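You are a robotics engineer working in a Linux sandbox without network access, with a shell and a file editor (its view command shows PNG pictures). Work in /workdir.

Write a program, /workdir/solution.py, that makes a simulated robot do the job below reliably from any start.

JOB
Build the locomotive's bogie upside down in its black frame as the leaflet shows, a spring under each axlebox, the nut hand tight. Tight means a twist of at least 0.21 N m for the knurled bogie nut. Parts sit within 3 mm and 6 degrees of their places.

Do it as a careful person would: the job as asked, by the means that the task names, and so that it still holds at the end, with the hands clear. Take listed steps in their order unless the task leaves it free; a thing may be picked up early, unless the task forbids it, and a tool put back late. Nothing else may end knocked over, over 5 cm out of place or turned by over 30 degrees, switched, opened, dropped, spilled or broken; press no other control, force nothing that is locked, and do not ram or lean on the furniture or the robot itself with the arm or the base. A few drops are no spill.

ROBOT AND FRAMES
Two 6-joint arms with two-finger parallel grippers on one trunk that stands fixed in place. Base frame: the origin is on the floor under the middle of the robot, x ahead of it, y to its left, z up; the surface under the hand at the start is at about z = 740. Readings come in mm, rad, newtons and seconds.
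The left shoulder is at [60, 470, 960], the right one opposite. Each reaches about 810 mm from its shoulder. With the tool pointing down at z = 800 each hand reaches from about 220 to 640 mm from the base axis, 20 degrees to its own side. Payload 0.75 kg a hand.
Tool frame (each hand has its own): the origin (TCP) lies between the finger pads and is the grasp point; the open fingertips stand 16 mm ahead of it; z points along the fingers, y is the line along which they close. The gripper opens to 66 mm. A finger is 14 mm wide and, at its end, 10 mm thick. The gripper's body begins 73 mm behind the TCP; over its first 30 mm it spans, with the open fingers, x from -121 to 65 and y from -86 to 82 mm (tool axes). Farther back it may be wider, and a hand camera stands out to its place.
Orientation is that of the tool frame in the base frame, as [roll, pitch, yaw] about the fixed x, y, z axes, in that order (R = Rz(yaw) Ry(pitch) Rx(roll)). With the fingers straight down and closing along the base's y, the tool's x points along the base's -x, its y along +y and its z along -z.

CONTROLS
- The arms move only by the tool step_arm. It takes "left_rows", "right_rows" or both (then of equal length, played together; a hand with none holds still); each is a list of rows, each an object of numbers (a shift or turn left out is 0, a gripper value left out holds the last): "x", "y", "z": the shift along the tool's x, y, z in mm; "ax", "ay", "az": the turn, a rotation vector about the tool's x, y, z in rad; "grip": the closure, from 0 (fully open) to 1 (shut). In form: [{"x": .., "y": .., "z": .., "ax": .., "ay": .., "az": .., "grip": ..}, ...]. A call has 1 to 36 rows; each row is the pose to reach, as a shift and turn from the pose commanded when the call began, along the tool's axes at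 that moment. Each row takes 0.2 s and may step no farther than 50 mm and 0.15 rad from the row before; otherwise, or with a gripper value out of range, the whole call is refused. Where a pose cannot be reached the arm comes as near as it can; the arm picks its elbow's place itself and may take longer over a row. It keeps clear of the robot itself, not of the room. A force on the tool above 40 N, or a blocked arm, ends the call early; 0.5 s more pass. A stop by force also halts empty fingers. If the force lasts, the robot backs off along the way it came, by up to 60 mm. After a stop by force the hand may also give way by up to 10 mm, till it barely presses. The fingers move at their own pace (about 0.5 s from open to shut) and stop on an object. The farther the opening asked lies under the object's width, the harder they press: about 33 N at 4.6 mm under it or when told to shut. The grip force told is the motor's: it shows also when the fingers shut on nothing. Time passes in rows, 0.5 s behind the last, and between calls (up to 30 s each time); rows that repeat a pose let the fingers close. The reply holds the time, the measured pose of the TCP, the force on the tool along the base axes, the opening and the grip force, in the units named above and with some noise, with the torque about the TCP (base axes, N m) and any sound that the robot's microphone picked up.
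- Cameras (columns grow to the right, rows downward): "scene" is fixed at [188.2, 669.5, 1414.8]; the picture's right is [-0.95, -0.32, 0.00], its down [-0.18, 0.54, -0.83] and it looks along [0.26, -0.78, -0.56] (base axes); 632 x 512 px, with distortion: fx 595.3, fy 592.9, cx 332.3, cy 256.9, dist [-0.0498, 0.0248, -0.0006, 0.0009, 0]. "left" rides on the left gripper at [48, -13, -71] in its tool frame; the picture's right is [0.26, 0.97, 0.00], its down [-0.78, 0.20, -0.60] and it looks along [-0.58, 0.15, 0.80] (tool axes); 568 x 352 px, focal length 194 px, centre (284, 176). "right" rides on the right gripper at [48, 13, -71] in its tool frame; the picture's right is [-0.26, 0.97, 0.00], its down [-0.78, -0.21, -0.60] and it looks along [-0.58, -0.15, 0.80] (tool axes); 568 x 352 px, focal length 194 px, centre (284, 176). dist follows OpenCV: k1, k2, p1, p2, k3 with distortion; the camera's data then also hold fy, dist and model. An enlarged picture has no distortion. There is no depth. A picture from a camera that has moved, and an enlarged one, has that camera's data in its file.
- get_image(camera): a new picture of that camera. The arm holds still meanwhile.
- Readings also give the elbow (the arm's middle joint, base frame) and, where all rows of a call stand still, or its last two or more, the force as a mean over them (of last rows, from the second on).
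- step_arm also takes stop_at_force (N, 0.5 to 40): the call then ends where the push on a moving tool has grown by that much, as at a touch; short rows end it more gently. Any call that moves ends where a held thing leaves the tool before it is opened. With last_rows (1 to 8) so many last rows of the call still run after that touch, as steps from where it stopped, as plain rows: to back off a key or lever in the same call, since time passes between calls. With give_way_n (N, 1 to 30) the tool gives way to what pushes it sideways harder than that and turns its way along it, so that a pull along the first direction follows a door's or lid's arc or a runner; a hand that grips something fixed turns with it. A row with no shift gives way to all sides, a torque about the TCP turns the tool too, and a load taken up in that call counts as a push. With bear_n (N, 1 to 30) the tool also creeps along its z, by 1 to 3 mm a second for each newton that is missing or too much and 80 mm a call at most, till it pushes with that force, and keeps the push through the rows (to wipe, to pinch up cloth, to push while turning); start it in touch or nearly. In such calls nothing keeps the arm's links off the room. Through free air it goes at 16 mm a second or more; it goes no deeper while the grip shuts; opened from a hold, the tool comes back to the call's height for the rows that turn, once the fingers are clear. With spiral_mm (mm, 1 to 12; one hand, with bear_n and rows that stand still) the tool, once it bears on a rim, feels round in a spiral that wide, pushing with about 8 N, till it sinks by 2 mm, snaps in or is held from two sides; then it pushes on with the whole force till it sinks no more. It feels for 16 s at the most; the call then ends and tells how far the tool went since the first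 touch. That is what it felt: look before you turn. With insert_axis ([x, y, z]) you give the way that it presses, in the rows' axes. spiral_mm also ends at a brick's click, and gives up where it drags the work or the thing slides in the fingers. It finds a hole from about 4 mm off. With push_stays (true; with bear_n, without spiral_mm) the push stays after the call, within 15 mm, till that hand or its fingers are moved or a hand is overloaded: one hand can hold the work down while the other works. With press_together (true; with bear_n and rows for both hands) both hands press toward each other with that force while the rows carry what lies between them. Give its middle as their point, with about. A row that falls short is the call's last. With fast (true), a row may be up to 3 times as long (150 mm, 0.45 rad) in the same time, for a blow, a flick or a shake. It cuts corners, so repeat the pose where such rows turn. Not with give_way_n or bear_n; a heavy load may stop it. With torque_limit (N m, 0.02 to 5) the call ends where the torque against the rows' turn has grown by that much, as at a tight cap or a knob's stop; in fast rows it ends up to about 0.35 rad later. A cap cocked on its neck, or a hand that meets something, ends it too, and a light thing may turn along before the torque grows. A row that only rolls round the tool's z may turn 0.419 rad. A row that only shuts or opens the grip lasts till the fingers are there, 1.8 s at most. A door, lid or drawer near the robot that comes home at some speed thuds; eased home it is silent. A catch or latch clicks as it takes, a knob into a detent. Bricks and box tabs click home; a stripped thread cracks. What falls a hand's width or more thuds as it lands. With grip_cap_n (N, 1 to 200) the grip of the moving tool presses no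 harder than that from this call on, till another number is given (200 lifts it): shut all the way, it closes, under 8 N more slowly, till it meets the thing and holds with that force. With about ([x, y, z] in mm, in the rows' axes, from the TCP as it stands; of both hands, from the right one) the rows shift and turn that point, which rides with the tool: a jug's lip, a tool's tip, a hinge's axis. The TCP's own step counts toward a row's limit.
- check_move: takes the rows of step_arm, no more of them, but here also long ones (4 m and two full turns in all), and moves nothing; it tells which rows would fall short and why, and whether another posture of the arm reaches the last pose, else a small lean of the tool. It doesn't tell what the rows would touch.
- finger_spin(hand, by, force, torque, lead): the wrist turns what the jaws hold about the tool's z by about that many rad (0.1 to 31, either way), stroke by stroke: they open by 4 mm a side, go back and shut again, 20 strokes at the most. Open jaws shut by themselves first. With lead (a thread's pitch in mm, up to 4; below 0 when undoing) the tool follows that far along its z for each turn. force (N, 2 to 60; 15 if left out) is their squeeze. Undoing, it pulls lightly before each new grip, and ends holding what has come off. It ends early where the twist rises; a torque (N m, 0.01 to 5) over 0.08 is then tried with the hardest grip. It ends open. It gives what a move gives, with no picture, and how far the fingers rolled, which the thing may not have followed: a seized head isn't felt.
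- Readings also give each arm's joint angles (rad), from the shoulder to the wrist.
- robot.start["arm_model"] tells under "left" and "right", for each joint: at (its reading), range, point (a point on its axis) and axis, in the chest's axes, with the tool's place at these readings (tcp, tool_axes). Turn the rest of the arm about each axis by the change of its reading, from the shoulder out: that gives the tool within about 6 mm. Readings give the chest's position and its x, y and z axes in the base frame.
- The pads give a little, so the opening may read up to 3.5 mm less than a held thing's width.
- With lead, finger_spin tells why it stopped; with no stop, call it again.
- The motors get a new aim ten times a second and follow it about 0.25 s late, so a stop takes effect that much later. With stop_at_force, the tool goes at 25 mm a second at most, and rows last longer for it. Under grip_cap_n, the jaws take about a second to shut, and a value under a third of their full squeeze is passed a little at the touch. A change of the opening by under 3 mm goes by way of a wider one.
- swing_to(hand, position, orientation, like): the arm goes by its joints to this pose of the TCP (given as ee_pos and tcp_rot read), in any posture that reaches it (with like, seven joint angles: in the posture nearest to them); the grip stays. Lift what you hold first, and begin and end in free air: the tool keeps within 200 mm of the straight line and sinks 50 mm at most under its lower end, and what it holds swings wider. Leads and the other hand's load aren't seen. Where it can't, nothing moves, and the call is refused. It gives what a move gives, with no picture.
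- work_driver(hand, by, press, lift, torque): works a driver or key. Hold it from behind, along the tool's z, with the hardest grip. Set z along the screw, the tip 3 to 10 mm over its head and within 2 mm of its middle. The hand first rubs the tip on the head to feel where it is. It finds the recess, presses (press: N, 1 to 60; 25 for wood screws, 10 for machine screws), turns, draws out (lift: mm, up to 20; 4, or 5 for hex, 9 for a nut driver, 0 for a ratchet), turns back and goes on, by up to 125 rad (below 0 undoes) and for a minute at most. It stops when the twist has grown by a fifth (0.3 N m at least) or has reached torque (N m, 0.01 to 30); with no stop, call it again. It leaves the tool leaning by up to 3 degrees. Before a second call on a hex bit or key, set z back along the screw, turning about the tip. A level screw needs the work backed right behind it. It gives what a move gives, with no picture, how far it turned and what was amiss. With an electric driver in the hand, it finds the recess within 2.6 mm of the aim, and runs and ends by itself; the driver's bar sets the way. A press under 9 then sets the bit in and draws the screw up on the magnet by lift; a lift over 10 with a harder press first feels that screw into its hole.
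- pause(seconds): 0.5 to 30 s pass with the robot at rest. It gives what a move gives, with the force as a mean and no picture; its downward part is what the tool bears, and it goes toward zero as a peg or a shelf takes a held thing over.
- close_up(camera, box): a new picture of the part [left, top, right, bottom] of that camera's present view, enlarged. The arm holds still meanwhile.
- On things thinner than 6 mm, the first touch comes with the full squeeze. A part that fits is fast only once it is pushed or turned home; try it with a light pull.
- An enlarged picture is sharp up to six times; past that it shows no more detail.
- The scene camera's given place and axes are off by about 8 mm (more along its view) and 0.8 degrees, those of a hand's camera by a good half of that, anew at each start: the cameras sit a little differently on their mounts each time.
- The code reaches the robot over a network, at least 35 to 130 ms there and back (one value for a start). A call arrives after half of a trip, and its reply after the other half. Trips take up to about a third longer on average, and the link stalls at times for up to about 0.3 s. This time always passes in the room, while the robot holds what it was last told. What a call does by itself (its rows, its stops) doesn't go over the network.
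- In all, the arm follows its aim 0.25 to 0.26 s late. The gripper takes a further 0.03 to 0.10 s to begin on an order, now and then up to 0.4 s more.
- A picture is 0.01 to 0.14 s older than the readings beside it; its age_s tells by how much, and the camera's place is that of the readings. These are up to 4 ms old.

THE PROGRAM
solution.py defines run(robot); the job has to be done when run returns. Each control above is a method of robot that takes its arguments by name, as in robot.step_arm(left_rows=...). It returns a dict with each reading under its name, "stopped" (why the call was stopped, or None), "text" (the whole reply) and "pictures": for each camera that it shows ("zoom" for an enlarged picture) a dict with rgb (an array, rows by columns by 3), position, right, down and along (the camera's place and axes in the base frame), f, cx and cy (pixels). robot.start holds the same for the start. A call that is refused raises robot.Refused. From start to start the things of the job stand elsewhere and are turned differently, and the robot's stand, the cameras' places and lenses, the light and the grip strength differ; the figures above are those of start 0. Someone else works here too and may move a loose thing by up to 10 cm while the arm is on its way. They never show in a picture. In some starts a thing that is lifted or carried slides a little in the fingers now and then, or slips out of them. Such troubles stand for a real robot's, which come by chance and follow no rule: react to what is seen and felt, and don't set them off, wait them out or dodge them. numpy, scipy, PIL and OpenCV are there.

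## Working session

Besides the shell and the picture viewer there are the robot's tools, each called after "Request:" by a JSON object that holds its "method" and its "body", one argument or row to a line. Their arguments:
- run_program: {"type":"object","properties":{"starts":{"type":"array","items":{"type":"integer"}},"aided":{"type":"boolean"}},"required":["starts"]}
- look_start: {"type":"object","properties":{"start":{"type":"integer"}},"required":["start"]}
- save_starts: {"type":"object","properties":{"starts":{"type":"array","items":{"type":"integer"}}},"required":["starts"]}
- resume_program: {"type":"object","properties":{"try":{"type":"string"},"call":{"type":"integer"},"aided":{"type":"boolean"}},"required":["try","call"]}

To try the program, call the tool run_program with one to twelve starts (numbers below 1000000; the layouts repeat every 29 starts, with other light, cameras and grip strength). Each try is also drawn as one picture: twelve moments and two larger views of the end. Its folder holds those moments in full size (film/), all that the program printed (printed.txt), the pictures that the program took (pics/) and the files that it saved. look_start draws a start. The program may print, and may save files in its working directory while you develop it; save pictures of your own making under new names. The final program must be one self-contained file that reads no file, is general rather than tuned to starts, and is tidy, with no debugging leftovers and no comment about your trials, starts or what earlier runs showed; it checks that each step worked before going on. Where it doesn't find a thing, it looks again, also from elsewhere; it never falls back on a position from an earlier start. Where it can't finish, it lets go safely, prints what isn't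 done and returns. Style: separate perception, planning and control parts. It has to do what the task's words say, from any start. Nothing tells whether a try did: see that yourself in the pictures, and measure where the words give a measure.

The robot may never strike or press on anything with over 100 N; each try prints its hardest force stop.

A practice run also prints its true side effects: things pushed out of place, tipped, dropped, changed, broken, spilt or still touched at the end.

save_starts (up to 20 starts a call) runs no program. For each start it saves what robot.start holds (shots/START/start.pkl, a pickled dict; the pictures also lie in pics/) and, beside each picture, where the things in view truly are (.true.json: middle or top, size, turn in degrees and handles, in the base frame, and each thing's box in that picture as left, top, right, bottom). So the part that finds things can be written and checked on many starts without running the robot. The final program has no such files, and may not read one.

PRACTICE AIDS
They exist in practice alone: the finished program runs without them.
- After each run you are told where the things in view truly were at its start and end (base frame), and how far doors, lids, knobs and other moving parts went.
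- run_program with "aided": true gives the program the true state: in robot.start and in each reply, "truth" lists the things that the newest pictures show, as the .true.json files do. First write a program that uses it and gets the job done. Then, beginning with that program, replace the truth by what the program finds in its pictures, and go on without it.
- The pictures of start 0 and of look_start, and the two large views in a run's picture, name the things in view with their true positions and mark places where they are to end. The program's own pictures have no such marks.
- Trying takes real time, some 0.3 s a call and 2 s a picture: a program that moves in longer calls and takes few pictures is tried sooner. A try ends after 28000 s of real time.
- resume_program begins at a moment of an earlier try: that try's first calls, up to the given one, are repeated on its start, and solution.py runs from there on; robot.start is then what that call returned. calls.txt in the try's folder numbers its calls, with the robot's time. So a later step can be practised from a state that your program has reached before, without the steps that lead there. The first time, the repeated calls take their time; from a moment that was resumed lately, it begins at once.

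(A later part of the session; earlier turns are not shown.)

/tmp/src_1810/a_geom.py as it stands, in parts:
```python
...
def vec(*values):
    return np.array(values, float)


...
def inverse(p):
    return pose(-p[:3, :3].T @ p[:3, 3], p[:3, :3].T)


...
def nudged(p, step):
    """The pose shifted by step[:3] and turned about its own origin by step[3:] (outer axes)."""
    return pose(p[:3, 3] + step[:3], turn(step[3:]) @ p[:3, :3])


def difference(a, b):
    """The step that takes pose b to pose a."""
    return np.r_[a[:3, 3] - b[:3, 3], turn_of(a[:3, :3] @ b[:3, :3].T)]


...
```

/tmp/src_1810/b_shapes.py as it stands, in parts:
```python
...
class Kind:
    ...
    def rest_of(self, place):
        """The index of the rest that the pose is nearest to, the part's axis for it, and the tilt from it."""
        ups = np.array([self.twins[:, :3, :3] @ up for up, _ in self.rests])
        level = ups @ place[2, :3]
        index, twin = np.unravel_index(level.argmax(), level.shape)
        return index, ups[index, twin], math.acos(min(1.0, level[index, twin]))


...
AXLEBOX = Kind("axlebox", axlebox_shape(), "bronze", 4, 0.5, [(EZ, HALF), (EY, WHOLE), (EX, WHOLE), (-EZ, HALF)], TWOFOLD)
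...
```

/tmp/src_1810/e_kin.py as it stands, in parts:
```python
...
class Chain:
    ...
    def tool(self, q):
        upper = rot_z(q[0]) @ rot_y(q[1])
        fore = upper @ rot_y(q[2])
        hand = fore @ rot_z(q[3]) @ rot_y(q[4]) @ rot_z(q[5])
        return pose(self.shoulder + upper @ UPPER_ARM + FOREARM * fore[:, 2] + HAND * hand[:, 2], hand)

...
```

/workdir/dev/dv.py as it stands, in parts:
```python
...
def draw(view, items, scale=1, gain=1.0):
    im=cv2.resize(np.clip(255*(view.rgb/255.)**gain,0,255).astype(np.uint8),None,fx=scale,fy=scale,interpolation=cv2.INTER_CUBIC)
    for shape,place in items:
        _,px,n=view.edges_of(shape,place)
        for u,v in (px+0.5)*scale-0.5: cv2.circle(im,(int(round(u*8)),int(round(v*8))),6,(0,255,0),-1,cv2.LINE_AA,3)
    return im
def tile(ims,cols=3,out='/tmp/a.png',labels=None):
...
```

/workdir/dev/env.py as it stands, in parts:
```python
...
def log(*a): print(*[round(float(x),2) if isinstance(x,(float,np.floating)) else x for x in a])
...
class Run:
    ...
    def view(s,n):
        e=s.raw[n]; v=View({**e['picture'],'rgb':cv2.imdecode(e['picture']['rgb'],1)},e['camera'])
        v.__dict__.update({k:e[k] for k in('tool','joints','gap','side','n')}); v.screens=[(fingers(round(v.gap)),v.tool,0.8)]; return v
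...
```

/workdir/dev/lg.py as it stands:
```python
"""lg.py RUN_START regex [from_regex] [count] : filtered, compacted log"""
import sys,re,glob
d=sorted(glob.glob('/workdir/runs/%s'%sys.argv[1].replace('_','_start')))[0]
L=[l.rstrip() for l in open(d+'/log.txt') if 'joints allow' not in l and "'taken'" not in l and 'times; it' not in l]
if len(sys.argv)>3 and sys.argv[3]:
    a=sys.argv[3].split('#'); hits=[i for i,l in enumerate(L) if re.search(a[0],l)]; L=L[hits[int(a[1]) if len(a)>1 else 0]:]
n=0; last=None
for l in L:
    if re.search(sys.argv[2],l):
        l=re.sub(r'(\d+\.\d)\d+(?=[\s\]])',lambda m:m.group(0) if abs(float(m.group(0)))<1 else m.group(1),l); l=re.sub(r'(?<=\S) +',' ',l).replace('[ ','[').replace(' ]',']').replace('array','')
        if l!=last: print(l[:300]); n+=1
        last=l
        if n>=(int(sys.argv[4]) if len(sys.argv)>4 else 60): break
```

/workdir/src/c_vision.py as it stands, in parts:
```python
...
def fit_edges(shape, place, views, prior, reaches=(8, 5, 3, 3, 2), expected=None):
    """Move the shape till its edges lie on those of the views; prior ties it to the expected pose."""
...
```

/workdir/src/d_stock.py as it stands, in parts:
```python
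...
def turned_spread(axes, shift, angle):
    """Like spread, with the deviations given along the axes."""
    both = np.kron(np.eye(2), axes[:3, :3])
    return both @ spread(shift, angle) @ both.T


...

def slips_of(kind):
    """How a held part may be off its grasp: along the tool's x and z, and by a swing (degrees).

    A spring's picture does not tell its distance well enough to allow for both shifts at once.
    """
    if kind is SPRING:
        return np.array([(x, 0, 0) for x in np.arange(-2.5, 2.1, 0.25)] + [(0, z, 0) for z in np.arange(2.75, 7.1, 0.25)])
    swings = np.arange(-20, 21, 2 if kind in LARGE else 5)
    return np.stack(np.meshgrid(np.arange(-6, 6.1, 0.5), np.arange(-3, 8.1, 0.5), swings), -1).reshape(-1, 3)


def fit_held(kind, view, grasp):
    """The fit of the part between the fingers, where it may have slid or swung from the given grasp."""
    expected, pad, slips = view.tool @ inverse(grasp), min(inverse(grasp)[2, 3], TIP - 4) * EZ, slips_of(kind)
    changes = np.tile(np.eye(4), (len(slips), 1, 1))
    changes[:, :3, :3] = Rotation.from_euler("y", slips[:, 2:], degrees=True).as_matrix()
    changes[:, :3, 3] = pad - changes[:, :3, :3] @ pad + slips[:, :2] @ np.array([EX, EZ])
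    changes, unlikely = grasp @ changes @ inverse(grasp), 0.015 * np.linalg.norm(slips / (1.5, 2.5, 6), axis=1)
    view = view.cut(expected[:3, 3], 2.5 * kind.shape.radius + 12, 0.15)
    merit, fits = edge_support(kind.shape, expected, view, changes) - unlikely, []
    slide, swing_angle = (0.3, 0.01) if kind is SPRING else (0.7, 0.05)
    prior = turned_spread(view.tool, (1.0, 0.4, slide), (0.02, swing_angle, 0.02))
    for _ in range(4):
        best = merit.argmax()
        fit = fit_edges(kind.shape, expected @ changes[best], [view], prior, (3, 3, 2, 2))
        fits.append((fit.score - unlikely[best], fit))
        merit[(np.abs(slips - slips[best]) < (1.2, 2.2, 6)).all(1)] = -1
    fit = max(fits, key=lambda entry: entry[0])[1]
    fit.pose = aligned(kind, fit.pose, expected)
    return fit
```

Request:
{"method": "run_program", "body": {
  "starts": [1,3,5,9],
  "aided": true
}}

```text
start 1: the program ran to its end; ended at 1480 s after 863 calls; force stops 1, the hardest at 40 N; side effects: none; picture: runs/050_start1/film.png
truly, at the start (base frame, mm): bogie frame middle [538.0, -312.0, 779.0], turned -115.0 degrees; bogie spring middle [619.0, 85.0, 757.0], turned 116.0 degrees; bronze axlebox middle [397.0, 54.0, 761.0], turned -69.0 degrees; bogie spring middle [346.0, 20.0, 747.0], turned -72.0 degrees; bronze axlebox middle [450.0, 248.0, 749.0], turned -171.0 degrees; bogie spring middle [525.0, -142.0, 747.0], turned 34.0 degrees; bronze axlebox middle [333.0, 136.0, 751.0], turned 109.0 degrees; bogie spring middle [579.0, -166.0, 747.0], turned -35.0 degrees; bronze axlebox middle [395.0, 99.0, 761.0], turned -168.0 degrees; wheel set middle [545.0, 170.0, 791.0], turned -90.0 degrees; wheel set middle [545.0, 65.0, 791.0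], turned -90.0 degrees; keep plate middle [525.0, -50.0, 764.0], turned 0.0 degrees; thick washer middle [387.0, -45.0, 760.0], turned -90.0 degrees; knurled bogie nut middle [347.0, -176.0, 749.0], turned 84.0 degrees; bogie parts board middle [487.0, 45.0, 766.0], turned -90.0 degrees; whistle disc middle [509.0, 343.0, 758.0], turned -90.0 degrees
truly, at the end (base frame, mm): bogie frame middle [537.0, -312.0, 779.0], turned -114.0 degrees; bronze axlebox middle [534.0, -245.0, 779.0], turned -114.0 degrees; bogie spring middle [535.0, -245.0, 761.0], turned -7.0 degrees; bronze axlebox middle [540.0, -379.0, 779.0], turned 66.0 degrees; bogie spring middle [590.0, -270.0, 761.0], turned -19.0 degrees; bronze axlebox middle [485.0, -354.0, 779.0], turned -114.0 degrees; bogie spring middle [485.0, -354.0, 761.0], turned 1.0 degrees; bronze axlebox middle [589.0, -270.0, 779.0], turned -114.0 degrees; wheel set middle [512.0, -367.0, 784.0], turned 66.0 degrees; wheel set middle [562.0, -258.0, 784.0], turned 66.0 degrees; keep plate middle [538.0, -312.0, 796.0], turned -114.0 degrees; thick washer middle [537.0, -312.0, 802.0], turned -128.0 degrees; knurled bogie nut middle [537.0, -312.0, 813.0], turned 42.0 degrees; valve bonnet middle [513.0, 465.0, 768.0], turned -90.0 degrees; pivot pin middle [510.0, 530.0, 761.0], turned -90.0 degrees; copper washer middle [513.0, 400.0, 759.0], turned -90.0 degrees
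The bogie is built and its nut is tight.

start 3: the program ran to its end; ended at 1419 s after 799 calls; force stops 0; side effects: none; picture: runs/050_start3/film.png
truly, at the start (base frame, mm): bogie frame middle [393.0, -369.0, 779.0], turned -94.0 degrees; bogie spring middle [261.0, -135.0, 747.0], turned 82.0 degrees; bronze axlebox middle [407.0, 32.0, 761.0], turned 99.0 degrees; bogie spring middle [279.0, -59.0, 747.0], turned -13.0 degrees; bronze axlebox middle [475.0, -166.0, 761.0], turned -131.0 degrees; bogie spring middle [511.0, -232.0, 747.0], turned 158.0 degrees; bronze axlebox middle [568.0, -198.0, 756.0], turned -121.0 degrees; bronze axlebox middle [290.0, 179.0, 751.0], turned -26.0 degrees; wheel set middle [495.0, 119.0, 791.0], turned -90.0 degrees; wheel set middle [495.0, 14.0, 791.0], turned -90.0 degrees; keep plate middle [475.0, -100.0, 764.0], turned 0.0 degrees; thick washer middle [337.0, -95.0, 760.0], turned -90.0 degrees; knurled bogie nut middle [378.0, -166.0, 759.0], turned 178.0 degrees; bogie parts board middle [437.0, -5.0, 766.0], turned -90.0 degrees; whistle disc middle [459.0, 293.0, 758.0], turned -90.0 degrees; bogie leaflet middle [725.0, -293.0, 873.0], turned -95.0 degrees
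truly, at the end (base frame, mm): bogie frame middle [392.0, -370.0, 779.0], turned -94.0 degrees; bronze axlebox middle [359.0, -428.0, 779.0], turned 86.0 degrees; bogie spring middle [426.0, -312.0, 761.0], turned 58.0 degrees; bronze axlebox middle [366.0, -308.0, 779.0], turned -94.0 degrees; bogie spring middle [358.0, -427.0, 761.0], turned -147.0 degrees; bronze axlebox middle [426.0, -312.0, 779.0], turned -94.0 degrees; bronze axlebox middle [419.0, -432.0, 779.0], turned -94.0 degrees; wheel set middle [396.0, -310.0, 784.0], turned -94.0 degrees; wheel set middle [388.0, -429.0, 784.0], turned 86.0 degrees; keep plate middle [392.0, -370.0, 796.0], turned -94.0 degrees; thick washer middle [392.0, -370.0, 802.0], turned -155.0 degrees; knurled bogie nut middle [392.0, -370.0, 813.0], turned 106.0 degrees; pivot pin middle [460.0, 480.0, 761.0], turned -90.0 degrees; valve bonnet middle [463.0, 415.0, 768.0], turned -90.0 degrees; copper washer middle [463.0, 350.0, 759.0], turned -90.0 degrees; whistle parts board middle [499.0, 465.0, 753.0], turned -90.0 degrees
The bogie is built and its nut is tight.

start 5: the program ran to its end; ended at 1039 s after 652 calls; force stops 0; side effects: none; picture: runs/050_start5/film.png
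truly, at the start (base frame, mm): bogie frame middle [458.0, -433.0, 779.0], turned 80.0 degrees; bogie spring middle [376.0, 39.0, 757.0], turned 127.0 degrees; bronze axlebox middle [321.0, 106.0, 761.0], turned -166.0 degrees; bogie spring middle [278.0, -268.0, 747.0], turned 121.0 degrees; bronze axlebox middle [315.0, 45.0, 761.0], turned 21.0 degrees; bogie spring middle [368.0, 105.0, 757.0], turned 139.0 degrees; bronze axlebox middle [519.0, -252.0, 751.0], turned 8.0 degrees; bogie spring middle [394.0, -209.0, 757.0], turned -110.0 degrees; bronze axlebox middle [399.0, -12.0, 761.0], turned 27.0 degrees; wheel set middle [547.0, 140.0, 779.0], turned 73.0 degrees; wheel set middle [495.0, -36.0, 791.0], turned -90.0 degrees; keep plate middle [475.0, -150.0, 764.0], turned 0.0 degrees; thick washer middle [337.0, -145.0, 760.0], turned -90.0 degrees; knurled bogie nut middle [312.0, -334.0, 749.0], turned -101.0 degrees; bogie parts board middle [437.0, -55.0, 766.0], turned -90.0 degrees; whistle disc middle [459.0, 243.0, 758.0], turned -90.0 degrees
truly, at the end (base frame, mm): bogie frame middle [458.0, -434.0, 779.0], turned 80.0 degrees; bogie spring middle [418.0, -487.0, 761.0], turned 147.0 degrees; bronze axlebox middle [477.0, -498.0, 779.0], turned 80.0 degrees; bronze axlebox middle [418.0, -487.0, 779.0], turned 80.0 degrees; bogie spring middle [477.0, -498.0, 761.0], turned -144.0 degrees; bronze axlebox middle [439.0, -369.0, 779.0], turned 80.0 degrees; bogie spring middle [497.0, -380.0, 761.0], turned -105.0 degrees; bronze axlebox middle [497.0, -380.0, 779.0], turned 80.0 degrees; wheel set middle [447.0, -493.0, 784.0], turned -100.0 degrees; wheel set middle [468.0, -374.0, 784.0], turned -100.0 degrees; keep plate middle [458.0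, -433.0, 796.0], turned -100.0 degrees; thick washer middle [457.0, -434.0, 802.0], turned -146.0 degrees; knurled bogie nut middle [458.0, -434.0, 813.0], turned -163.0 degrees; pivot pin middle [460.0, 430.0, 761.0], turned -90.0 degrees; valve bonnet middle [463.0, 365.0, 768.0], turned -90.0 degrees; whistle parts board middle [499.0, 415.0, 753.0], turned -90.0 degrees
The bogie is built and its nut is tight.

start 9: the program ran to its end; ended at 1419 s after 912 calls; force stops 0; side effects: none; picture: runs/050_start9/film.png
truly, at the start (base frame, mm): bogie frame middle [573.0, -409.0, 779.0], turned -179.0 degrees; bogie spring middle [504.0, 120.0, 757.0], turned -46.0 degrees; bronze axlebox middle [375.0, 82.0, 749.0], turned 57.0 degrees; bogie spring middle [391.0, -97.0, 747.0], turned 127.0 degrees; bronze axlebox middle [555.0, 81.0, 761.0], turned 28.0 degrees; bogie spring middle [378.0, -197.0, 747.0], turned 166.0 degrees; bronze axlebox middle [475.0, -284.0, 751.0], turned -67.0 degrees; bogie spring middle [493.0, -229.0, 747.0], turned 95.0 degrees; bronze axlebox middle [381.0, -155.0, 751.0], turned 109.0 degrees; wheel set middle [631.0, 209.0, 779.0], turned -100.0 degrees; wheel set middle [595.0, 15.0, 791.0], turned -90.0 degrees; keep plate middle [575.0, -100.0, 764.0], turned 0.0 degrees; thick washer middle [437.0, -95.0, 760.0], turned -90.0 degrees; knurled bogie nut middle [476.0, 28.0, 759.0], turned 52.0 degrees; bogie parts board middle [537.0, -5.0, 766.0], turned -90.0 degrees; whistle disc middle [559.0, 293.0, 758.0], turned -90.0 degrees
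truly, at the end (base frame, mm): bogie frame middle [549.0, -409.0, 779.0], turned -177.0 degrees; bogie spring middle [491.0, -443.0, 761.0], turned -103.0 degrees; bronze axlebox middle [487.0, -382.0, 779.0], turned 3.0 degrees; bogie spring middle [487.0, -383.0, 761.0], turned 130.0 degrees; bronze axlebox middle [491.0, -442.0, 779.0], turned 4.0 degrees; bronze axlebox middle [610.0, -435.0, 779.0], turned -177.0 degrees; bronze axlebox middle [607.0, -376.0, 779.0], turned -177.0 degrees; wheel set middle [489.0, -411.0, 784.0], turned -176.0 degrees; wheel set middle [608.0, -405.0, 784.0], turned -177.0 degrees; keep plate middle [549.0, -409.0, 796.0], turned -176.0 degrees; thick washer middle [548.0, -409.0, 802.0], turned -133.0 degrees; knurled bogie nut middle [549.0, -409.0, 813.0], turned -13.0 degrees; valve bonnet middle [563.0, 415.0, 768.0], turned -90.0 degrees; copper washer middle [563.0, 350.0, 759.0], turned -90.0 degrees; whistle parts board middle [599.0, 465.0, 753.0], turned -90.0 degrees; green t-shirt middle [557.0, -659.0, 773.0]
The bogie is built and its nut is tight.
```

```bash
cd /workdir && for r in 050_1 050_3 050_5 050_9; do echo == $r; python3 dev/lg.py $r 'TROUBLE|BARRED|LOST|DEAD|FINISH|!!|UNSEAT|anew|hunt|frame\?|STOP' | cut -c1-150; done
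```

```text
== 050_1
  !! 577 step_arm stopped in row 4 (right hand): the force on the tool passed its limit at 40 {}
      rows 577 right 26 STOP [422.9 142.2 878.] 12.5
  frame? 0.57 838 [-0.5 0.1 0.92 -0.02 0.2 -0.14]
  frame? 0.58 870 [-0.4 -0.12 0.3 -0.14 0.02 -0.02]
  frame? 0.56 767 [-0.53 0.16 0.64 -0.08 0.1 -0.03]
  !! 840 step_arm stopped in row 8 (right hand): the torque grew by the amount asked; the com {}
      rows 840 right 21 STOP [545.2 -303.3 824.1] 27.1
  stroke STOP True 0.18 -1.0 [-0.08, 0.2, -0.1] 27.1
  !! 851 step_arm stopped in row 17 (right hand): the torque grew by the amount asked; the co {}
      rows 851 right 36 STOP [545.5 -304.0 823.9] 26.5
  stroke STOP True 0.38 -2.1 [-0.05, 0.21, -0.06] 26.5
  !! 856 step_arm stopped in row 17 (right hand): the torque grew by the amount asked; the co {}
      rows 856 right 21 STOP [545.8 -304.2 823.5] 26.7
  stroke STOP True 0.26 -2.2 [0.12, -0.51, 0.01] 26.7
FINISHED t 1478.4 cpu 194.7
== 050_3
  !! 338 step_arm stopped in row 8 (right hand): the held thing left the tool; the commanded {}
      rows 338 right 36 STOP [570.5 -195.5 854.6] 0.1
TROUBLE the axlebox has left the fingers
LOST axlebox [570.3 -204.0 830.9]
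  !! 356 step_arm stopped in row 9 (right hand): the held thing left the tool; the commanded {}
      rows 356 right 18 STOP [543.6 -219.9 869.2] 0.0
TROUBLE the axlebox has left the fingers
LOST axlebox [543.5 -217.7 852.7]
  anew 1.04
LOST axlebox [411.8 30.2 761.0]
  hunt 0.0 0 [117.0 1.4 -0.62 -0.1 0.26 -83.5]
  hunt 0.15 238 [47.4 34.2 -0.11 -0.2 0.14 -21.6]
  hunt 0.0 0 [-65.8 41.4 -0.62 -0.27 -0.06 75.6]
  hunt 0.0 0 [93.2 -80.1 -0.62 -0.27 -0.08 83.5]
TROUBLE the frame was not found
  frame? 0.69 737 [-0.54 0.15 0.19 0.26 0.39 -0.02]
  anew 0.07
  frame? 0.65 1126 [0.24 -0.23 0.74 -0.54 -0.01 0.05]
  frame? 0.63 1340 [0.16 0.11 0.16 -0.06 -0.09 0.06]
  !! 782 step_arm stopped in row 8 (right hand): the torque grew by the amount asked; the com {}
      rows 782 right 21 STOP [395.4 -370.9 824.2] 26.4
  stroke STOP True 0.18 -0.93 [0.09, -0.19, -0.26] 26.4
  !! 787 step_arm stopped in row 34 (right hand): the torque grew by the amount asked; the co {}
      rows 787 right 36 STOP [395.4 -369.7 824.3] 26.4
  stroke STOP True 0.38 -1.7 [0.17, -0.65, -0.04] 26.4
  !! 793 step_arm stopped in row 13 (right hand): the torque grew by the amount asked; the co {}
      rows 793 right 21 STOP [395.9 -370.6 824.1] 26.5
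  stroke STOP True 0.26 -2.3 [0.21, -0.52, 0.02] 26.5
FINISHED t 1417.0 cpu 258.3
== 050_5
LOST axlebox [399.4 -16.9 761.]
  BARRED 22.07
  frame? 0.61 608 [0.11 0.08 -1.1 0.38 -0.14 0.22]
  frame? 0.58 793 [-0.11 -0.48 0.41 -0.47 0.34 0.11]
  BARRED 24.49
  frame? 0.6 1154 [-0.01 -0.36 -0.03 -0.42 0.26 0.09]
  !! 634 step_arm stopped in row 7 (right hand): the torque grew by the amount asked; the com {}
      rows 634 right 21 STOP [451.0 -439.6 824.1] 26.6
  stroke STOP True 0.18 -1.0 [-0.03, 0.23, -0.14] 26.6
  !! 639 step_arm stopped in row 9 (right hand): the torque grew by the amount asked; the com {}
      rows 639 right 36 STOP [450.3 -438.9 824.1] 26.4
  stroke STOP True 0.38 -2.4 [0.06, 0.16, -0.08] 26.4
  !! 646 step_arm stopped in row 5 (right hand): the torque grew by the amount asked; the com {}
      rows 646 right 21 STOP [452.8 -440.2 823.8] 26.7
  stroke STOP True 0.26 -2.5 [0.02, 0.21, -0.1] 26.7
FINISHED t 1036.9 cpu 124.4
== 050_9
  BARRED 5.19
  anew 0.94
  BARRED 9.59
  BARRED 9.36
  BARRED 10.29
  BARRED 9.47
  BARRED 10.15
  BARRED 7.66
TROUBLE the axlebox does not go in
  BARRED 11.76
  frame? 0.62 1015 [0.3 -0.71 -0.66 -0.68 -0.31 -0.16]
  frame? 0.61 954 [0.02 -0.57 -0.43 -0.21 -0.42 -0.08]
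  !! 891 step_arm stopped in row 8 (right hand): the torque grew by the amount asked; the com {}
      rows 891 right 21 STOP [551.6 -405.7 825.1] 26.4
  stroke STOP True 0.18 -0.99 [0.05, 0.09, -0.34] 26.4
  !! 898 step_arm stopped in row 7 (right hand): the torque grew by the amount asked; the com {}
      rows 898 right 36 STOP [552.6 -406.4 825.1] 26.5
  stroke STOP True 0.38 -2.4 [0.11, -0.18, -0.05] 26.5
  !! 905 step_arm stopped in row 6 (right hand): the torque grew by the amount asked; the com {}
      rows 905 right 21 STOP [551.4 -405.2 823.8] 26.4
  stroke STOP True 0.26 -2.5 [0.25, -0.21, -0.04] 26.4
FINISHED t 1417.1 cpu 170.9
```

View /workdir/runs/050_start9/film.png

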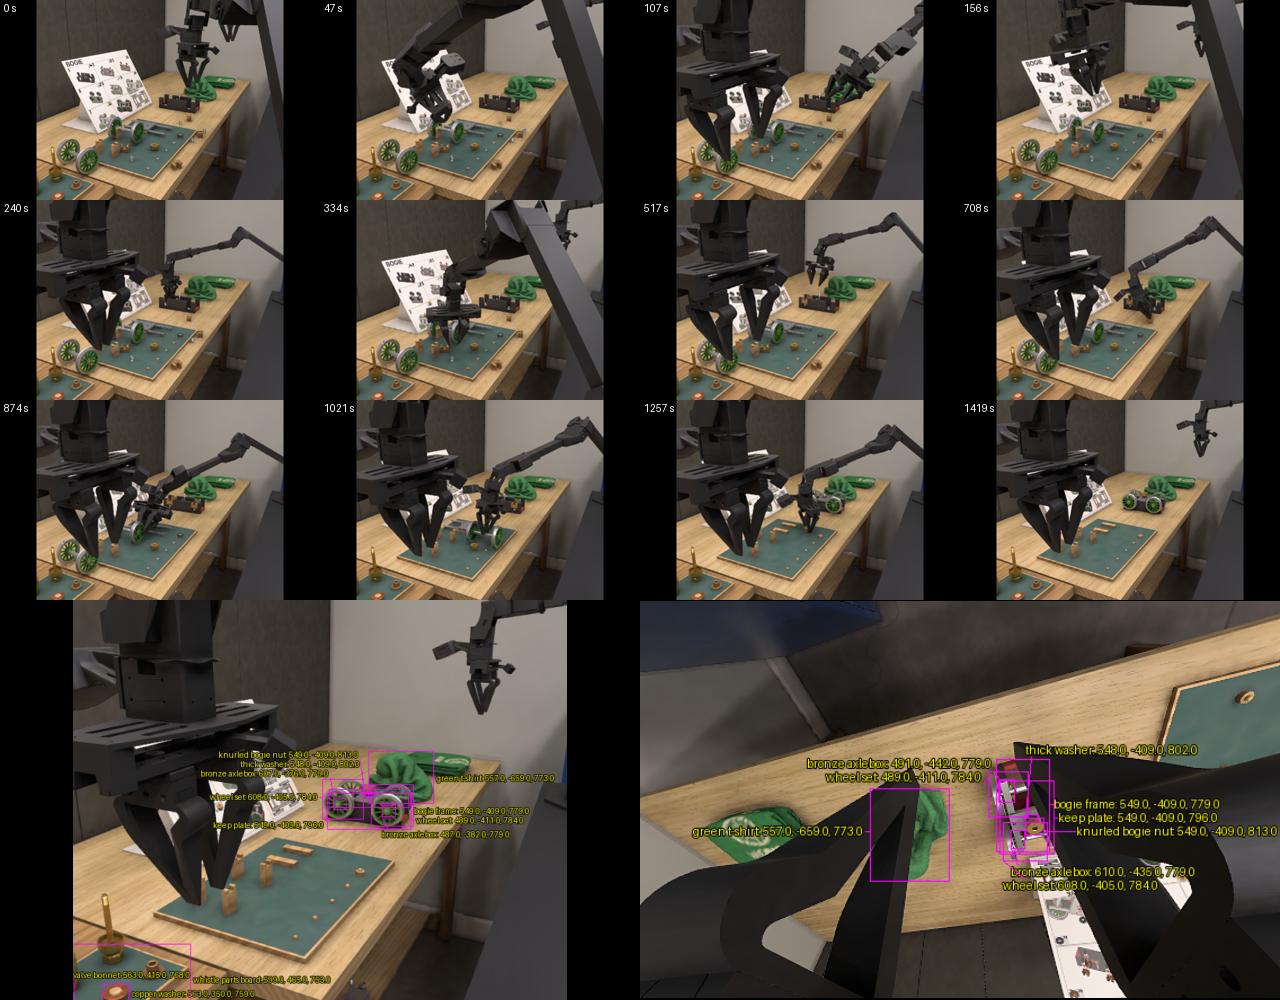

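```bash
cd /workdir && python3 dev/lg.py 050_9 'PLAN|held|grip|frame|BARRED|TROUBLE|SEATED|anew' 'anew' 44 | cut -c1-150; grep -n "PLAN axlebox" runs/050_start9/log.txt | cut -c1-150
```

```text
  anew 0.94
  held 0.62 418 [0.05 -0.11 -0.06 0.71 0.04 0.25] true-fit [2.0 0.63 0.89] tilt 6/1
  frame 0.75 775 [-0.19 0.29 0.27 0.08 0.18 -0.04] z 741.88
  BARRED 9.59
  held 0.61 418 [0.13 0.01 -0.13 0.05 0. -0.11] true-fit [1.8 1.0 1.0] tilt 6/0
  frame 0.77 845 [-4.4 -0.54 -0.1 -0.11 0.04 0.47] z 741.78
  held 0.61 417 [-0.13 -0.01 0.2 0.03 -0.05 0.06] true-fit [1.7 1.5 -0.03] tilt 6/0
  frame 0.78 775 [0.16 -0.02 -0.06 -0.01 -0.05 -0.02] z 741.72
  BARRED 9.36
  held 0.62 417 [0.22 0.01 -0.28 0.03 -0.01 -0.17] true-fit [1.1 1.5 0.67] tilt 6/1
  frame 0.74 860 [-6.3 -0.3 -0.01 0.05 0.11 0.49] z 741.71
  held 0.61 417 [0.01 0.01 -0.03 0. -0.03 -0.01] true-fit [1.0 0.65 0.59] tilt 6/1
  frame 0.78 803 [-0.09 0.11 -0.09 0.01 -0.08 0.01] z 741.62
  BARRED 10.29
  held 0.62 417 [-0.01 0. 0.04 -0.04 0.03 0.05] true-fit [1.9 0.99 0.64] tilt 6/1
  frame 0.79 792 [0.34 -0.17 0.09 -0.01 0.01 0.] z 741.71
  BARRED 9.47
  held 0.65 417 [0.13 0.01 -0.08 -0.04 0.04 -0.04] true-fit [1.2 1.6 0.19] tilt 5/1
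  frame 0.75 880 [-6.3 -0.84 -0.42 -0.06 0.09 0.65] z 741.29
  held 0.6 416 [0.03 0.02 -0.03 0.07 -0.05 -0.06] true-fit [1.5 1.5 0.24] tilt 5/0
  frame 0.78 808 [0.09 0.25 0.28 0.11 -0.08 0.03] z 741.58
  BARRED 10.15
  held 0.62 417 [-0.07 -0. 0.15 -0.21 -0.01 0.09] true-fit [1.4 1.4 1.1] tilt 5/0
  frame 0.71 763 [-4.6 2.1 0.23 0.04 0.01 0.] z 741.81
  held 0.61 417 [0.05 0.01 -0.13 0.03 -0.01 -0.02] true-fit [1.3 0.83 0.24] tilt 5/0
  frame 0.74 755 [-0.19 0.08 -0.17 -0.08 -0.05 -0.01] z 741.64
  BARRED 7.66
TROUBLE the axlebox does not go in
  held 0.64 418 [-0.08 -0.03 0.47 0.03 0.21 0.32] true-fit [0.56 1.1 -0.51] tilt 4/0
PLAN axlebox right seat [462.3 -255.6 751.] [494.8 -375.9 780.2] cost 0.37 lean [0. 0.54] 18.6 32.6 27.6 [0. 0. 8.] t 713.0 cpu 84.4
  grip 0.17 18.1 18.6 [-0.4 -0.36 0.37 0.06 -0.3 0.19]
  held 0.54 630 [0.77 -0.13 -0.28 0.85 0.42 0.12] true-fit [1.8 0.26 0.95] tilt 1/2
  frame 0.7 737 [-4.0 -0.59 0.81 0.14 -0.51 1.2] z 742.44
  held 0.56 632 [-0.01 0.01 -0.09 0.02 -0.56 0.] true-fit [2.0 1.4 0.94] tilt 1/2
  frame 0.7 784 [0.07 -0.65 -0.46 -0.06 0.17 -0.18] z 741.99
  frame 0.73 1140 [0.16 -0.13 -0.67 -0.08 0.43 -0.1] z 741.32
  SEATED axlebox 0.65 391 [-0.02 0.22 -1.0 -0.15 -2.0 -0.29] true [488.6 -377. 779.] tilt 0 in frame [60.5 -30.2 39.]
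PLAN axlebox left table [557.4 86.8 761.] [432. 0. 761.] cost 2.9 lean [15.0 15.] 30.0 44.0 39.0 [-6.5 0. 13.] t 559.9 cpu 91.0
  grip 1.7 29.0 30.0 [1.5 0.71 1.5 0.03 -0.16 -0.15]
  held 0.61 546 [0.36 0.16 0.16 0.28 0.04 -0.94] true-fit [-1.5 0.99 0.63] tilt 0/0
PLAN axlebox right seat [433.5 -0.83 761.] [493.9 -438.3 780.5] cost 1.6 lean [15. 15.0] 18.6 32.6 27.6 [-0. 0. 14.] t 760.9 cpu 93.1
  grip -1.3 17.8 18.6 [-0.11 0.81 -1.4 0.6 -0.42 0.32]
  held 0.5 612 [-0.26 0.08 0.41 0.66 -0.07 -0.] true-fit [2.4 0.47 1.0] tilt 0/0
  frame 0.72 617 [0.53 0.12 0.91 0.48 -0.54 -0.3] z 742.23
422:PLAN axlebox right seat  [ 382.96 -150.66  751.01] [ 637.04 -373.68  780.25] cost 1.49 lean [7.47 7.59] 18.6 32.6 27.6 [-0.  0. 17.] t 401.1 cpu 5
490:PLAN axlebox right seat  [ 478.69 -279.56  751.  ] [ 638.56 -432.96  780.88] cost 0.48 lean [0.03 0.69] 18.6 32.6 27.6 [0. 0. 8.] t 454.3 cpu 58.8
561:PLAN axlebox left table  [375.5   85.84 749.32] [432.     0.   762.45] cost 4.08 lean [45.07 35.  ] 30.0 44.0 39.0 [ 0. -0. 16.] t 362.6 cpu 64.3
588:PLAN axlebox right seat  [432.28   1.32 761.  ] [ 518.44 -374.46  779.98] cost 2.19 lean [15.   14.71] 18.6 32.6 27.6 [ 0.  0. 17.] t 521.5 cpu 67
821:PLAN axlebox right seat  [ 462.31 -255.62  751.  ] [ 494.82 -375.99  780.23] cost 0.37 lean [0.   0.54] 18.6 32.6 27.6 [0. 0. 8.] t 713.0 cpu 84.4
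878:PLAN axlebox left table  [557.42  86.8  761.  ] [432.   0. 761.] cost 2.94 lean [15.06 15.  ] 30.0 44.0 39.0 [-6.5  0.  13. ] t 559.9 cpu 91.0
914:PLAN axlebox right seat  [433.55  -0.83 761.  ] [ 493.95 -438.34  780.56] cost 1.60 lean [15.   15.04] 18.6 32.6 27.6 [-0.  0. 14.] t 760.9 cpu 93
```

```bash
cd /workdir && sed -n '588,665p' runs/050_start9/log.txt | cut -c1-170 | grep -v "^ *lag"
```

```text
PLAN axlebox right seat  [432.28   1.32 761.  ] [ 518.44 -374.46  779.98] cost 2.19 lean [15.   14.71] 18.6 32.6 27.6 [ 0.  0. 17.] t 521.5 cpu 67.0
      rows 355 right 2  [ 315.44 -470.76 1017.7 ] 44.8
      rows 356 left 25  [ 317.84  470.11 1011.38] 39.2
      rows 357 right 34  [424.07   5.57 825.66] 44.8
    view 103 f 430
  sight 0.82 True [432.05   1.3  761.01] [-0.23 -0.02  0.01] true [432.7   3.  761. ] tilt 0
  adapt [-0.23 -0.02  0.01  0.07 -0.04  2.76] [0.16] 10.13
      rows 359 right 2  [423.46   3.48 821.85] 31.7
      rows 360 right 5  [427.24   4.95 789.38] 31.7
      rows 361 right 2  [428.03   0.86 784.55] 31.7
    ease [ 0.5  -2.77 -5.  ] [-0.3   1.32 -7.12] [0.4, 2.0, 2.5] 0
      rows 362 right 2  [427.25   1.36 778.96] 31.7
    ease [-0.3   1.32 -5.  ] [ 0.49  0.83 -1.52] [-7.6, -12.0, 3.0] 0
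      rows 363 right 2  [427.24   1.06 776.85] 31.7
    ease [ 0.49  0.83 -1.52] [0.5  1.13 0.58] [-11.2, -16.9, 3.5] 0
      rows 364 right 2  [427.45   2.45 776.16] 31.7
    ease [0.5  1.13 0.  ] [ 0.29 -0.26  1.27] [-12.1, -17.9, 3.4] 0
      rows 365 right 2  [427.45   2.65 776.26] 18.4
  grip -1.27 18.4 18.6 [-0.29  0.46 -1.17 -0.11  0.09 -0.02]
      rows 366 right 2  [427.45   2.65 776.16] 18.4
      rows 367 right 4  [426.83   2.97 784.58] 18.4
      rows 368 right 34  [ 519.96 -373.48  850.78] 18.4
    view 104 f 613
  held 0.6 419 [-1.7  -0.31  1.06  1.58 -5.75  0.61] true-fit [2.08 0.62 0.38] tilt 1/5
    view 105 f 194
  frame 0.71 835 [-1.21 -0.99  0.17 -0.25 -0.02  0.01] z 741.61
  anew 0.94
      rows 371 right 4  [ 521.91 -374.78  828.72] 18.4
    view 106 f 614
  held 0.62 418 [ 0.05 -0.11 -0.06  0.71  0.04  0.25] true-fit [2.06 0.63 0.89] tilt 6/1
    view 107 f 194
  frame 0.75 775 [-0.19  0.29  0.27  0.08  0.18 -0.04] z 741.88
      rows 374 right 2  [ 522.69 -374.21  825.61] 18.4
    ease [ 0.13 -0.71 -4.  ] [-0.46 -0.91 -1.88] [-8.5, -1.5, 2.1] 0
      rows 375 right 2  [ 523.71 -374.72  824.43] 18.4
    ease [-0.46 -0.91 -1.88] [-1.49 -0.4  -0.7 ] [-0.7, 0.9, 3.2] 0
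      rows 376 right 2  [ 521.91 -375.11  824.11] 18.4
    ease [-1.49 -0.4   0.  ] [ 0.32 -0.01 -0.38] [-5.2, -0.4, 1.3] 0
      rows 377 right 2  [ 523.02 -375.31  820.29] 18.4
    ease [ 0.32 -0.01 -4.5 ] [-0.8   0.19 -5.06] [-0.6, 0.3, 2.8] 0
      rows 378 right 2  [ 523.73 -375.31  816.88] 18.4
    ease [-0.8   0.19 -4.5 ] [-1.5   0.19 -1.65] [-2.0, -0.1, 3.4] 0
      rows 379 right 2  [ 523.34 -375.41  816.18] 18.4
    ease [-1.5   0.19 -1.65] [-1.11  0.29 -0.95] [1.3, 1.1, 3.8] 0
      rows 380 right 4  [ 523.86 -375.82  808.22] 17.9
      rows 381 right 4  [ 523.89 -375.92  806.32] 17.9
  BARRED 9.59
      rows 382 right 5  [ 521.39 -375.22  824.99] 18.1
      rows 383 right 3  [ 522.25 -374.83  828.9 ] 18.1
    view 108 f 613
  held 0.61 418 [ 0.13  0.01 -0.13  0.05  0.   -0.11] true-fit [1.88 1.05 1.04] tilt 6/0
    view 109 f 194
  frame 0.77 845 [-4.46 -0.54 -0.1  -0.11  0.04  0.47] z 741.78
      rows 386 right 3  [ 518.56 -374.6   830.21] 18.1
    view 110 f 611
  held 0.61 417 [-0.13 -0.01  0.2   0.03 -0.05  0.06] true-fit [ 1.73  1.5  -0.03] tilt 6/0
    view 111 f 194
  frame 0.78 775 [ 0.16 -0.02 -0.06 -0.01 -0.05 -0.02] z 741.72
      rows 389 right 2  [ 515.76 -375.37  825.88] 18.1
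    ease [-0.6  -1.45 -4.  ] [ 1.95 -0.66 -2.33] [3.7, 1.1, 2.1] 0
      rows 390 right 2  [ 517.78 -375.78  823.29] 18.1
    ease [ 1.95 -0.66 -2.33] [-0.07 -0.25  0.25] [-12.2, -2.4, 2.1] 0
      rows 391 right 2  [ 519.8  -375.89  820.91] 18.1
    ease [-0.07 -0.25 -4.5 ] [-2.09 -0.14 -5.86] [-2.5, 0.7, 2.7] 0
      rows 392 right 2  [ 517.93 -376.59  816.67] 18.1
    ease [-2.09 -0.14 -4.5 ] [-0.21  0.55 -1.63] [-10.4, -2.0, 2.0] 0
      rows 393 right 2  [ 518.62 -376.39  815.77] 18.1
    ease [-0.21  0.55 -1.63] [-0.91  0.36 -0.73] [-10.1, -3.0, 3.0] 0
      rows 394 right 4  [ 519.02 -376.69  809.72] 18.1
      rows 395 right 4  [ 518.45 -376.68  805.91] 18.1
  BARRED 9.36
      rows 396 right 5  [ 514.92 -375.06  824.83] 18.1
      rows 397 right 3  [ 516.58 -375.47  829.14] 18.1
    view 112 f 612
  held 0.62 417 [ 0.22  0.01 -0.28  0.03 -0.01 -0.17] true-fit [1.17 1.56 0.67] tilt 6/1
    view 113 f 194
  frame 0.74 860 [-6.33 -0.3  -0.01  0.05  0.11  0.49] z 741.71
      rows 400 right 3  [ 512.4  -376.55  828.59] 18.1
```

```bash
cd /workdir && grep -h -A14 "  grip" runs/050_start*/log.txt | grep -m200 "  held" | awk '{print}' | sed 's/true-fit.*tilt/tilt/' | awk '$3>300' | cut -c1-100 | head -60; cat > /tmp/t5.py <<'EOF'
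exec(open('/workdir/dev/env.py').read())
R=Run('050_9'); v=R.view(104); f=[f for f in R.fits if f[0]==104][0]
inhand=inverse(v.tool)@f[2]; planned=v.tool@nudged(inhand,-vec(-1.7,-0.31,1.06,1.58/57,-5.75/57,0.61/57))
g=fit_edges(AXLEBOX.shape,planned,[v],turned_spread(v.tool,(3,0.4,3),(0.02,0.01,0.02)),(12,8,5,3,3))
print(g.score,difference(inverse(v.tool)@g.pose,inverse(v.tool)@planned)*np.r_[1,1,1,57,57,57])
tile([draw(v,[(AXLEBOX.shape,P)],1.1,0.7) for P in (f[2],g.pose)],2)
EOF
python3 /tmp/t5.py
```

```text
  held 0.51 626 [-0.51 -0.03  0.33  0.56 -0.66  0.11] tilt 1/1
  held 0.53 648 [-0.36 -0.01  0.51  0.11 -0.4   0.  ] tilt 1/0
  held 0.57 571 [-0.52  0.11  0.04  0.06 -0.2   0.2 ] tilt 0/0
  held 0.52 606 [-0.3   0.05  0.91  0.08  0.13  0.06] tilt 0/0
  held 0.49 627 [ 0.03  0.01 -0.03  0.07  0.01  0.08] tilt 0/0
  held 0.62 541 [ 0.42 -0.07 -1.02  0.64 -0.03  0.68] tilt 1/0
  held 0.54 591 [-0.56  0.01  1.01  0.09 -2.58  0.05] tilt 1/3
  held 0.53 631 [ 0.51 -0.06 -0.14  0.17  3.8   0.37] tilt 3/4
  held 0.65 363 [ 1.26 -0.01  0.2  -0.06  0.27  0.19] tilt 19/19
  held 0.51 627 [-0.65  0.04  0.41  0.35  0.98  0.24] tilt 1/1
  held 0.55 618 [-0.97 -0.13  0.83  0.08 -4.04 -0.46] tilt 2/4
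  held 0.55 386 [ 0.09  0.2  -1.07 -0.09  1.28 -0.33] tilt 27/2
  held 0.82 502 [ 0.38 -0.05 -0.22  0.11  0.5   0.66] tilt 1/1
  held 0.82 502 [-0.    0.    0.05  0.11  0.05  0.02] tilt 0/1
  held 0.55 576 [ 0.09 -0.05  0.18  0.61 -0.37  0.37] tilt 0/1
  held 0.56 577 [ 0.28  0.05 -0.26  0.57  0.29  0.26] tilt 1/0
  held 0.6 395 [ 0.98  0.08  2.15 -0.4   8.08 -0.28] tilt 7/7
  held 0.58 396 [-0.01 -0.03  0.14  0.11 -0.51 -0.14] tilt 1/1
  held 0.53 582 [-0.04  0.16 -0.56  0.02  0.19 -0.37] tilt 1/1
  held 0.51 591 [-0.35 -0.07  0.51  0.54 -0.48  0.13] tilt 1/2
  held 0.51 589 [-0.05 -0.    0.11 -0.22  0.02  0.07] tilt 1/1
  held 0.52 571 [ 0.03  0.22  0.37 -0.83  0.8   0.49] tilt 1/1
  held 0.51 585 [-0.3  -0.01  0.86  0.2  -0.39  0.13] tilt 2/2
  held 0.54 567 [-0.13 -0.04  0.09  0.11 -0.39 -0.17] tilt 1/1
  held 0.54 321 [-0.24 -0.14 -0.35  0.01  0.45  0.07] tilt 60/0
  held 0.77 494 [ 1.27  0.08  8.84 -0.19 -0.12  0.18] tilt 2/1
  held 0.77 495 [-0.05 -0.01  0.12  0.13 -0.14  0.08] tilt 1/0
  held 0.51 623 [-0.46  0.05  0.08  0.46 -0.82  0.  ] tilt 1/1
  held 0.5 613 [ 0.06 -0.    0.57 -0.29  0.27 -0.02] tilt 1/1
  held 0.51 659 [-0.29  0.11 -0.6  -0.54  0.16  0.02] tilt 1/1
  held 0.51 661 [-0.06 -0.04  0.05  0.27 -0.05 -0.15] tilt 1/1
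  held 0.5 666 [-0.55  0.08  1.85  0.03 -1.98 -0.32] tilt 1/3
  held 0.49 665 [ 0.05  0.03 -0.09 -0.04 -0.35 -0.09] tilt 1/2
  held 0.5 636 [-0.03 -0.02  0.6  -0.53  0.11  0.05] tilt 2/0
  held 0.51 617 [-0.02  0.1  -0.   -0.45 -0.11  0.08] tilt 2/0
  held 0.73 485 [-0.5   0.06 -0.37  0.35 -0.27  0.04] tilt 0/0
  held 0.73 484 [ 0.05  0.   -0.11 -0.02  0.06 -0.04] tilt 0/0
  held 0.54 559 [-0.39 -0.14  0.8   0.33  0.2   0.14] tilt 1/0
  held 0.53 576 [-0.05 -0.02 -0.08  0.2  -0.47 -0.15] tilt 1/2
  held 0.54 588 [ 0.65  0.   -0.26 -0.09  1.64  0.66] tilt 0/1
  held 0.52 588 [ 0.03  0.01 -0.06  0.01  0.04 -0.1 ] tilt 1/0
  held 0.3 505 [-0.13 -0.02  1.35  0.58  0.47 -0.82] tilt 8/9
  held 0.6 419 [-1.7  -0.31  1.06  1.58 -5.75  0.61] tilt 1/5
  held 0.62 418 [ 0.05 -0.11 -0.06  0.71  0.04  0.25] tilt 6/1
  held 0.54 630 [ 0.77 -0.13 -0.28  0.85  0.42  0.12] tilt 1/2
  held 0.56 632 [-0.01  0.01 -0.09  0.02 -0.56  0.  ] tilt 1/2
  held 0.61 546 [ 0.36  0.16  0.16  0.28  0.04 -0.94] tilt 0/0
  held 0.5 612 [-0.26  0.08  0.41  0.66 -0.07 -0.  ] tilt 0/0
  held 0.49 616 [-0.05 -0.02 -0.09  0.08 -0.33  0.07] tilt 0/1
  held 0.76 470 [ 0.44  0.01 -1.01  0.78 -1.54  0.48] tilt 2/2
0.5576360796855473 [-0.23 -0.18  0.16  1.26 -0.57  0.3 ]
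```

View /tmp/a.png

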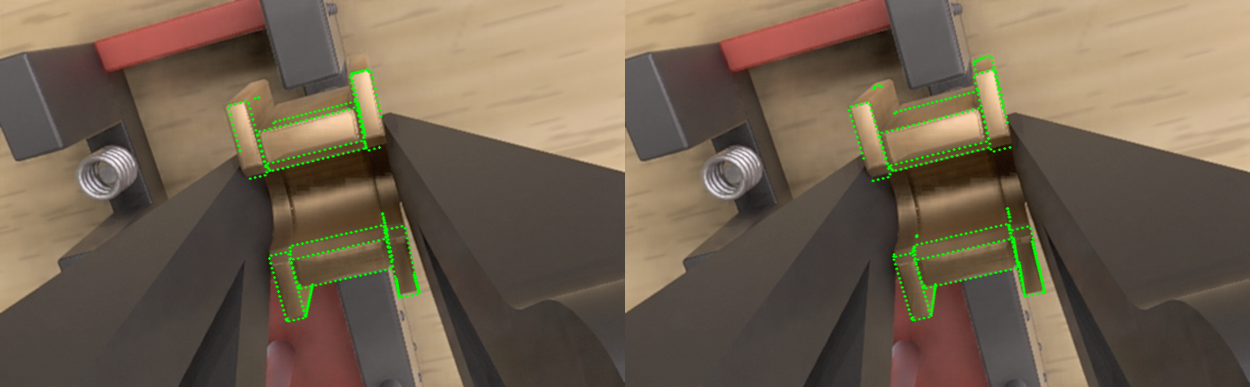

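```bash
cd /workdir && cat > /tmp/t6.py <<'EOF'
exec(open('/workdir/dev/env.py').read())
import re,sys
def nums(s): return np.array([float(x) for x in re.findall(r'-?\d+\.?\d*(?:e-?\d+)?',s)])
C=[]
for run in ('050_1','050_3','050_5','050_9','048_0','048_5','048_9'):
    R=Run(run); n=None; fresh=False
    for l in open(R.d+'/log.txt'):
        if l.startswith('    view'): n=int(l.split()[1])
        if l.startswith('PLAN'): fresh=True
        if l.startswith('  held') and fresh and n in R.raw:
            fresh=False; f=[f for f in R.fits if f[0]==n][0]
            if f[1]!='axlebox' or 'tilt' not in l: continue
            d=nums(l[l.index('['):l.index(']')])/np.r_[1,1,1,57,57,57]; v=R.view(n)
            t=float(l.split('tilt')[1].split('/')[0]); t=min(abs(t-k) for k in (0,90,180))
            C.append((run,n,v,inverse(nudged(inverse(v.tool)@f[2],-d)),t))
src=open('/workdir/src/d_stock.py').read(); src=src[src.index('def slips_of'):]
for usual,sw,step in ((6,0.05,5),(2,0.02,4),(1.2,0.015,4),(0.8,0.015,4)):
    exec(src.replace('(1.5, 2.5, 6)','(1.5, 2.5, %s)'%usual).replace('(0.7, 0.05)','(0.7, %s)'%sw).replace('else 5)','else %d)'%step))
    E=[]
    for run,n,v,g,t in C:
        f=fit_held(AXLEBOX,v,g); e=np.degrees(AXLEBOX.rest_of(f.pose)[2])-t; E.append(e)
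        if abs(e)>2.2 and t<25: print('   ',run,n,t,round(e+t,1),round(f.score,2))
    E=np.array(E); print(usual,sw,len(E),np.sqrt(np.mean(E[np.abs(E)<15]**2)).round(2))
EOF
python3 /tmp/t6.py
```

```text
    050_1 117 1.0 3.4 0.54
    050_9 104 1.0 5.6 0.61
    048_9 98 0.0 2.3 0.56
6 0.05 40 1.22
    050_3 118 7.0 4.3 0.61
    050_9 104 1.0 8.2 0.63
2 0.02 40 1.43
    050_3 118 7.0 0.4 0.56
1.2 0.015 40 1.25
    050_3 118 7.0 0.4 0.56
0.8 0.015 40 1.25
```

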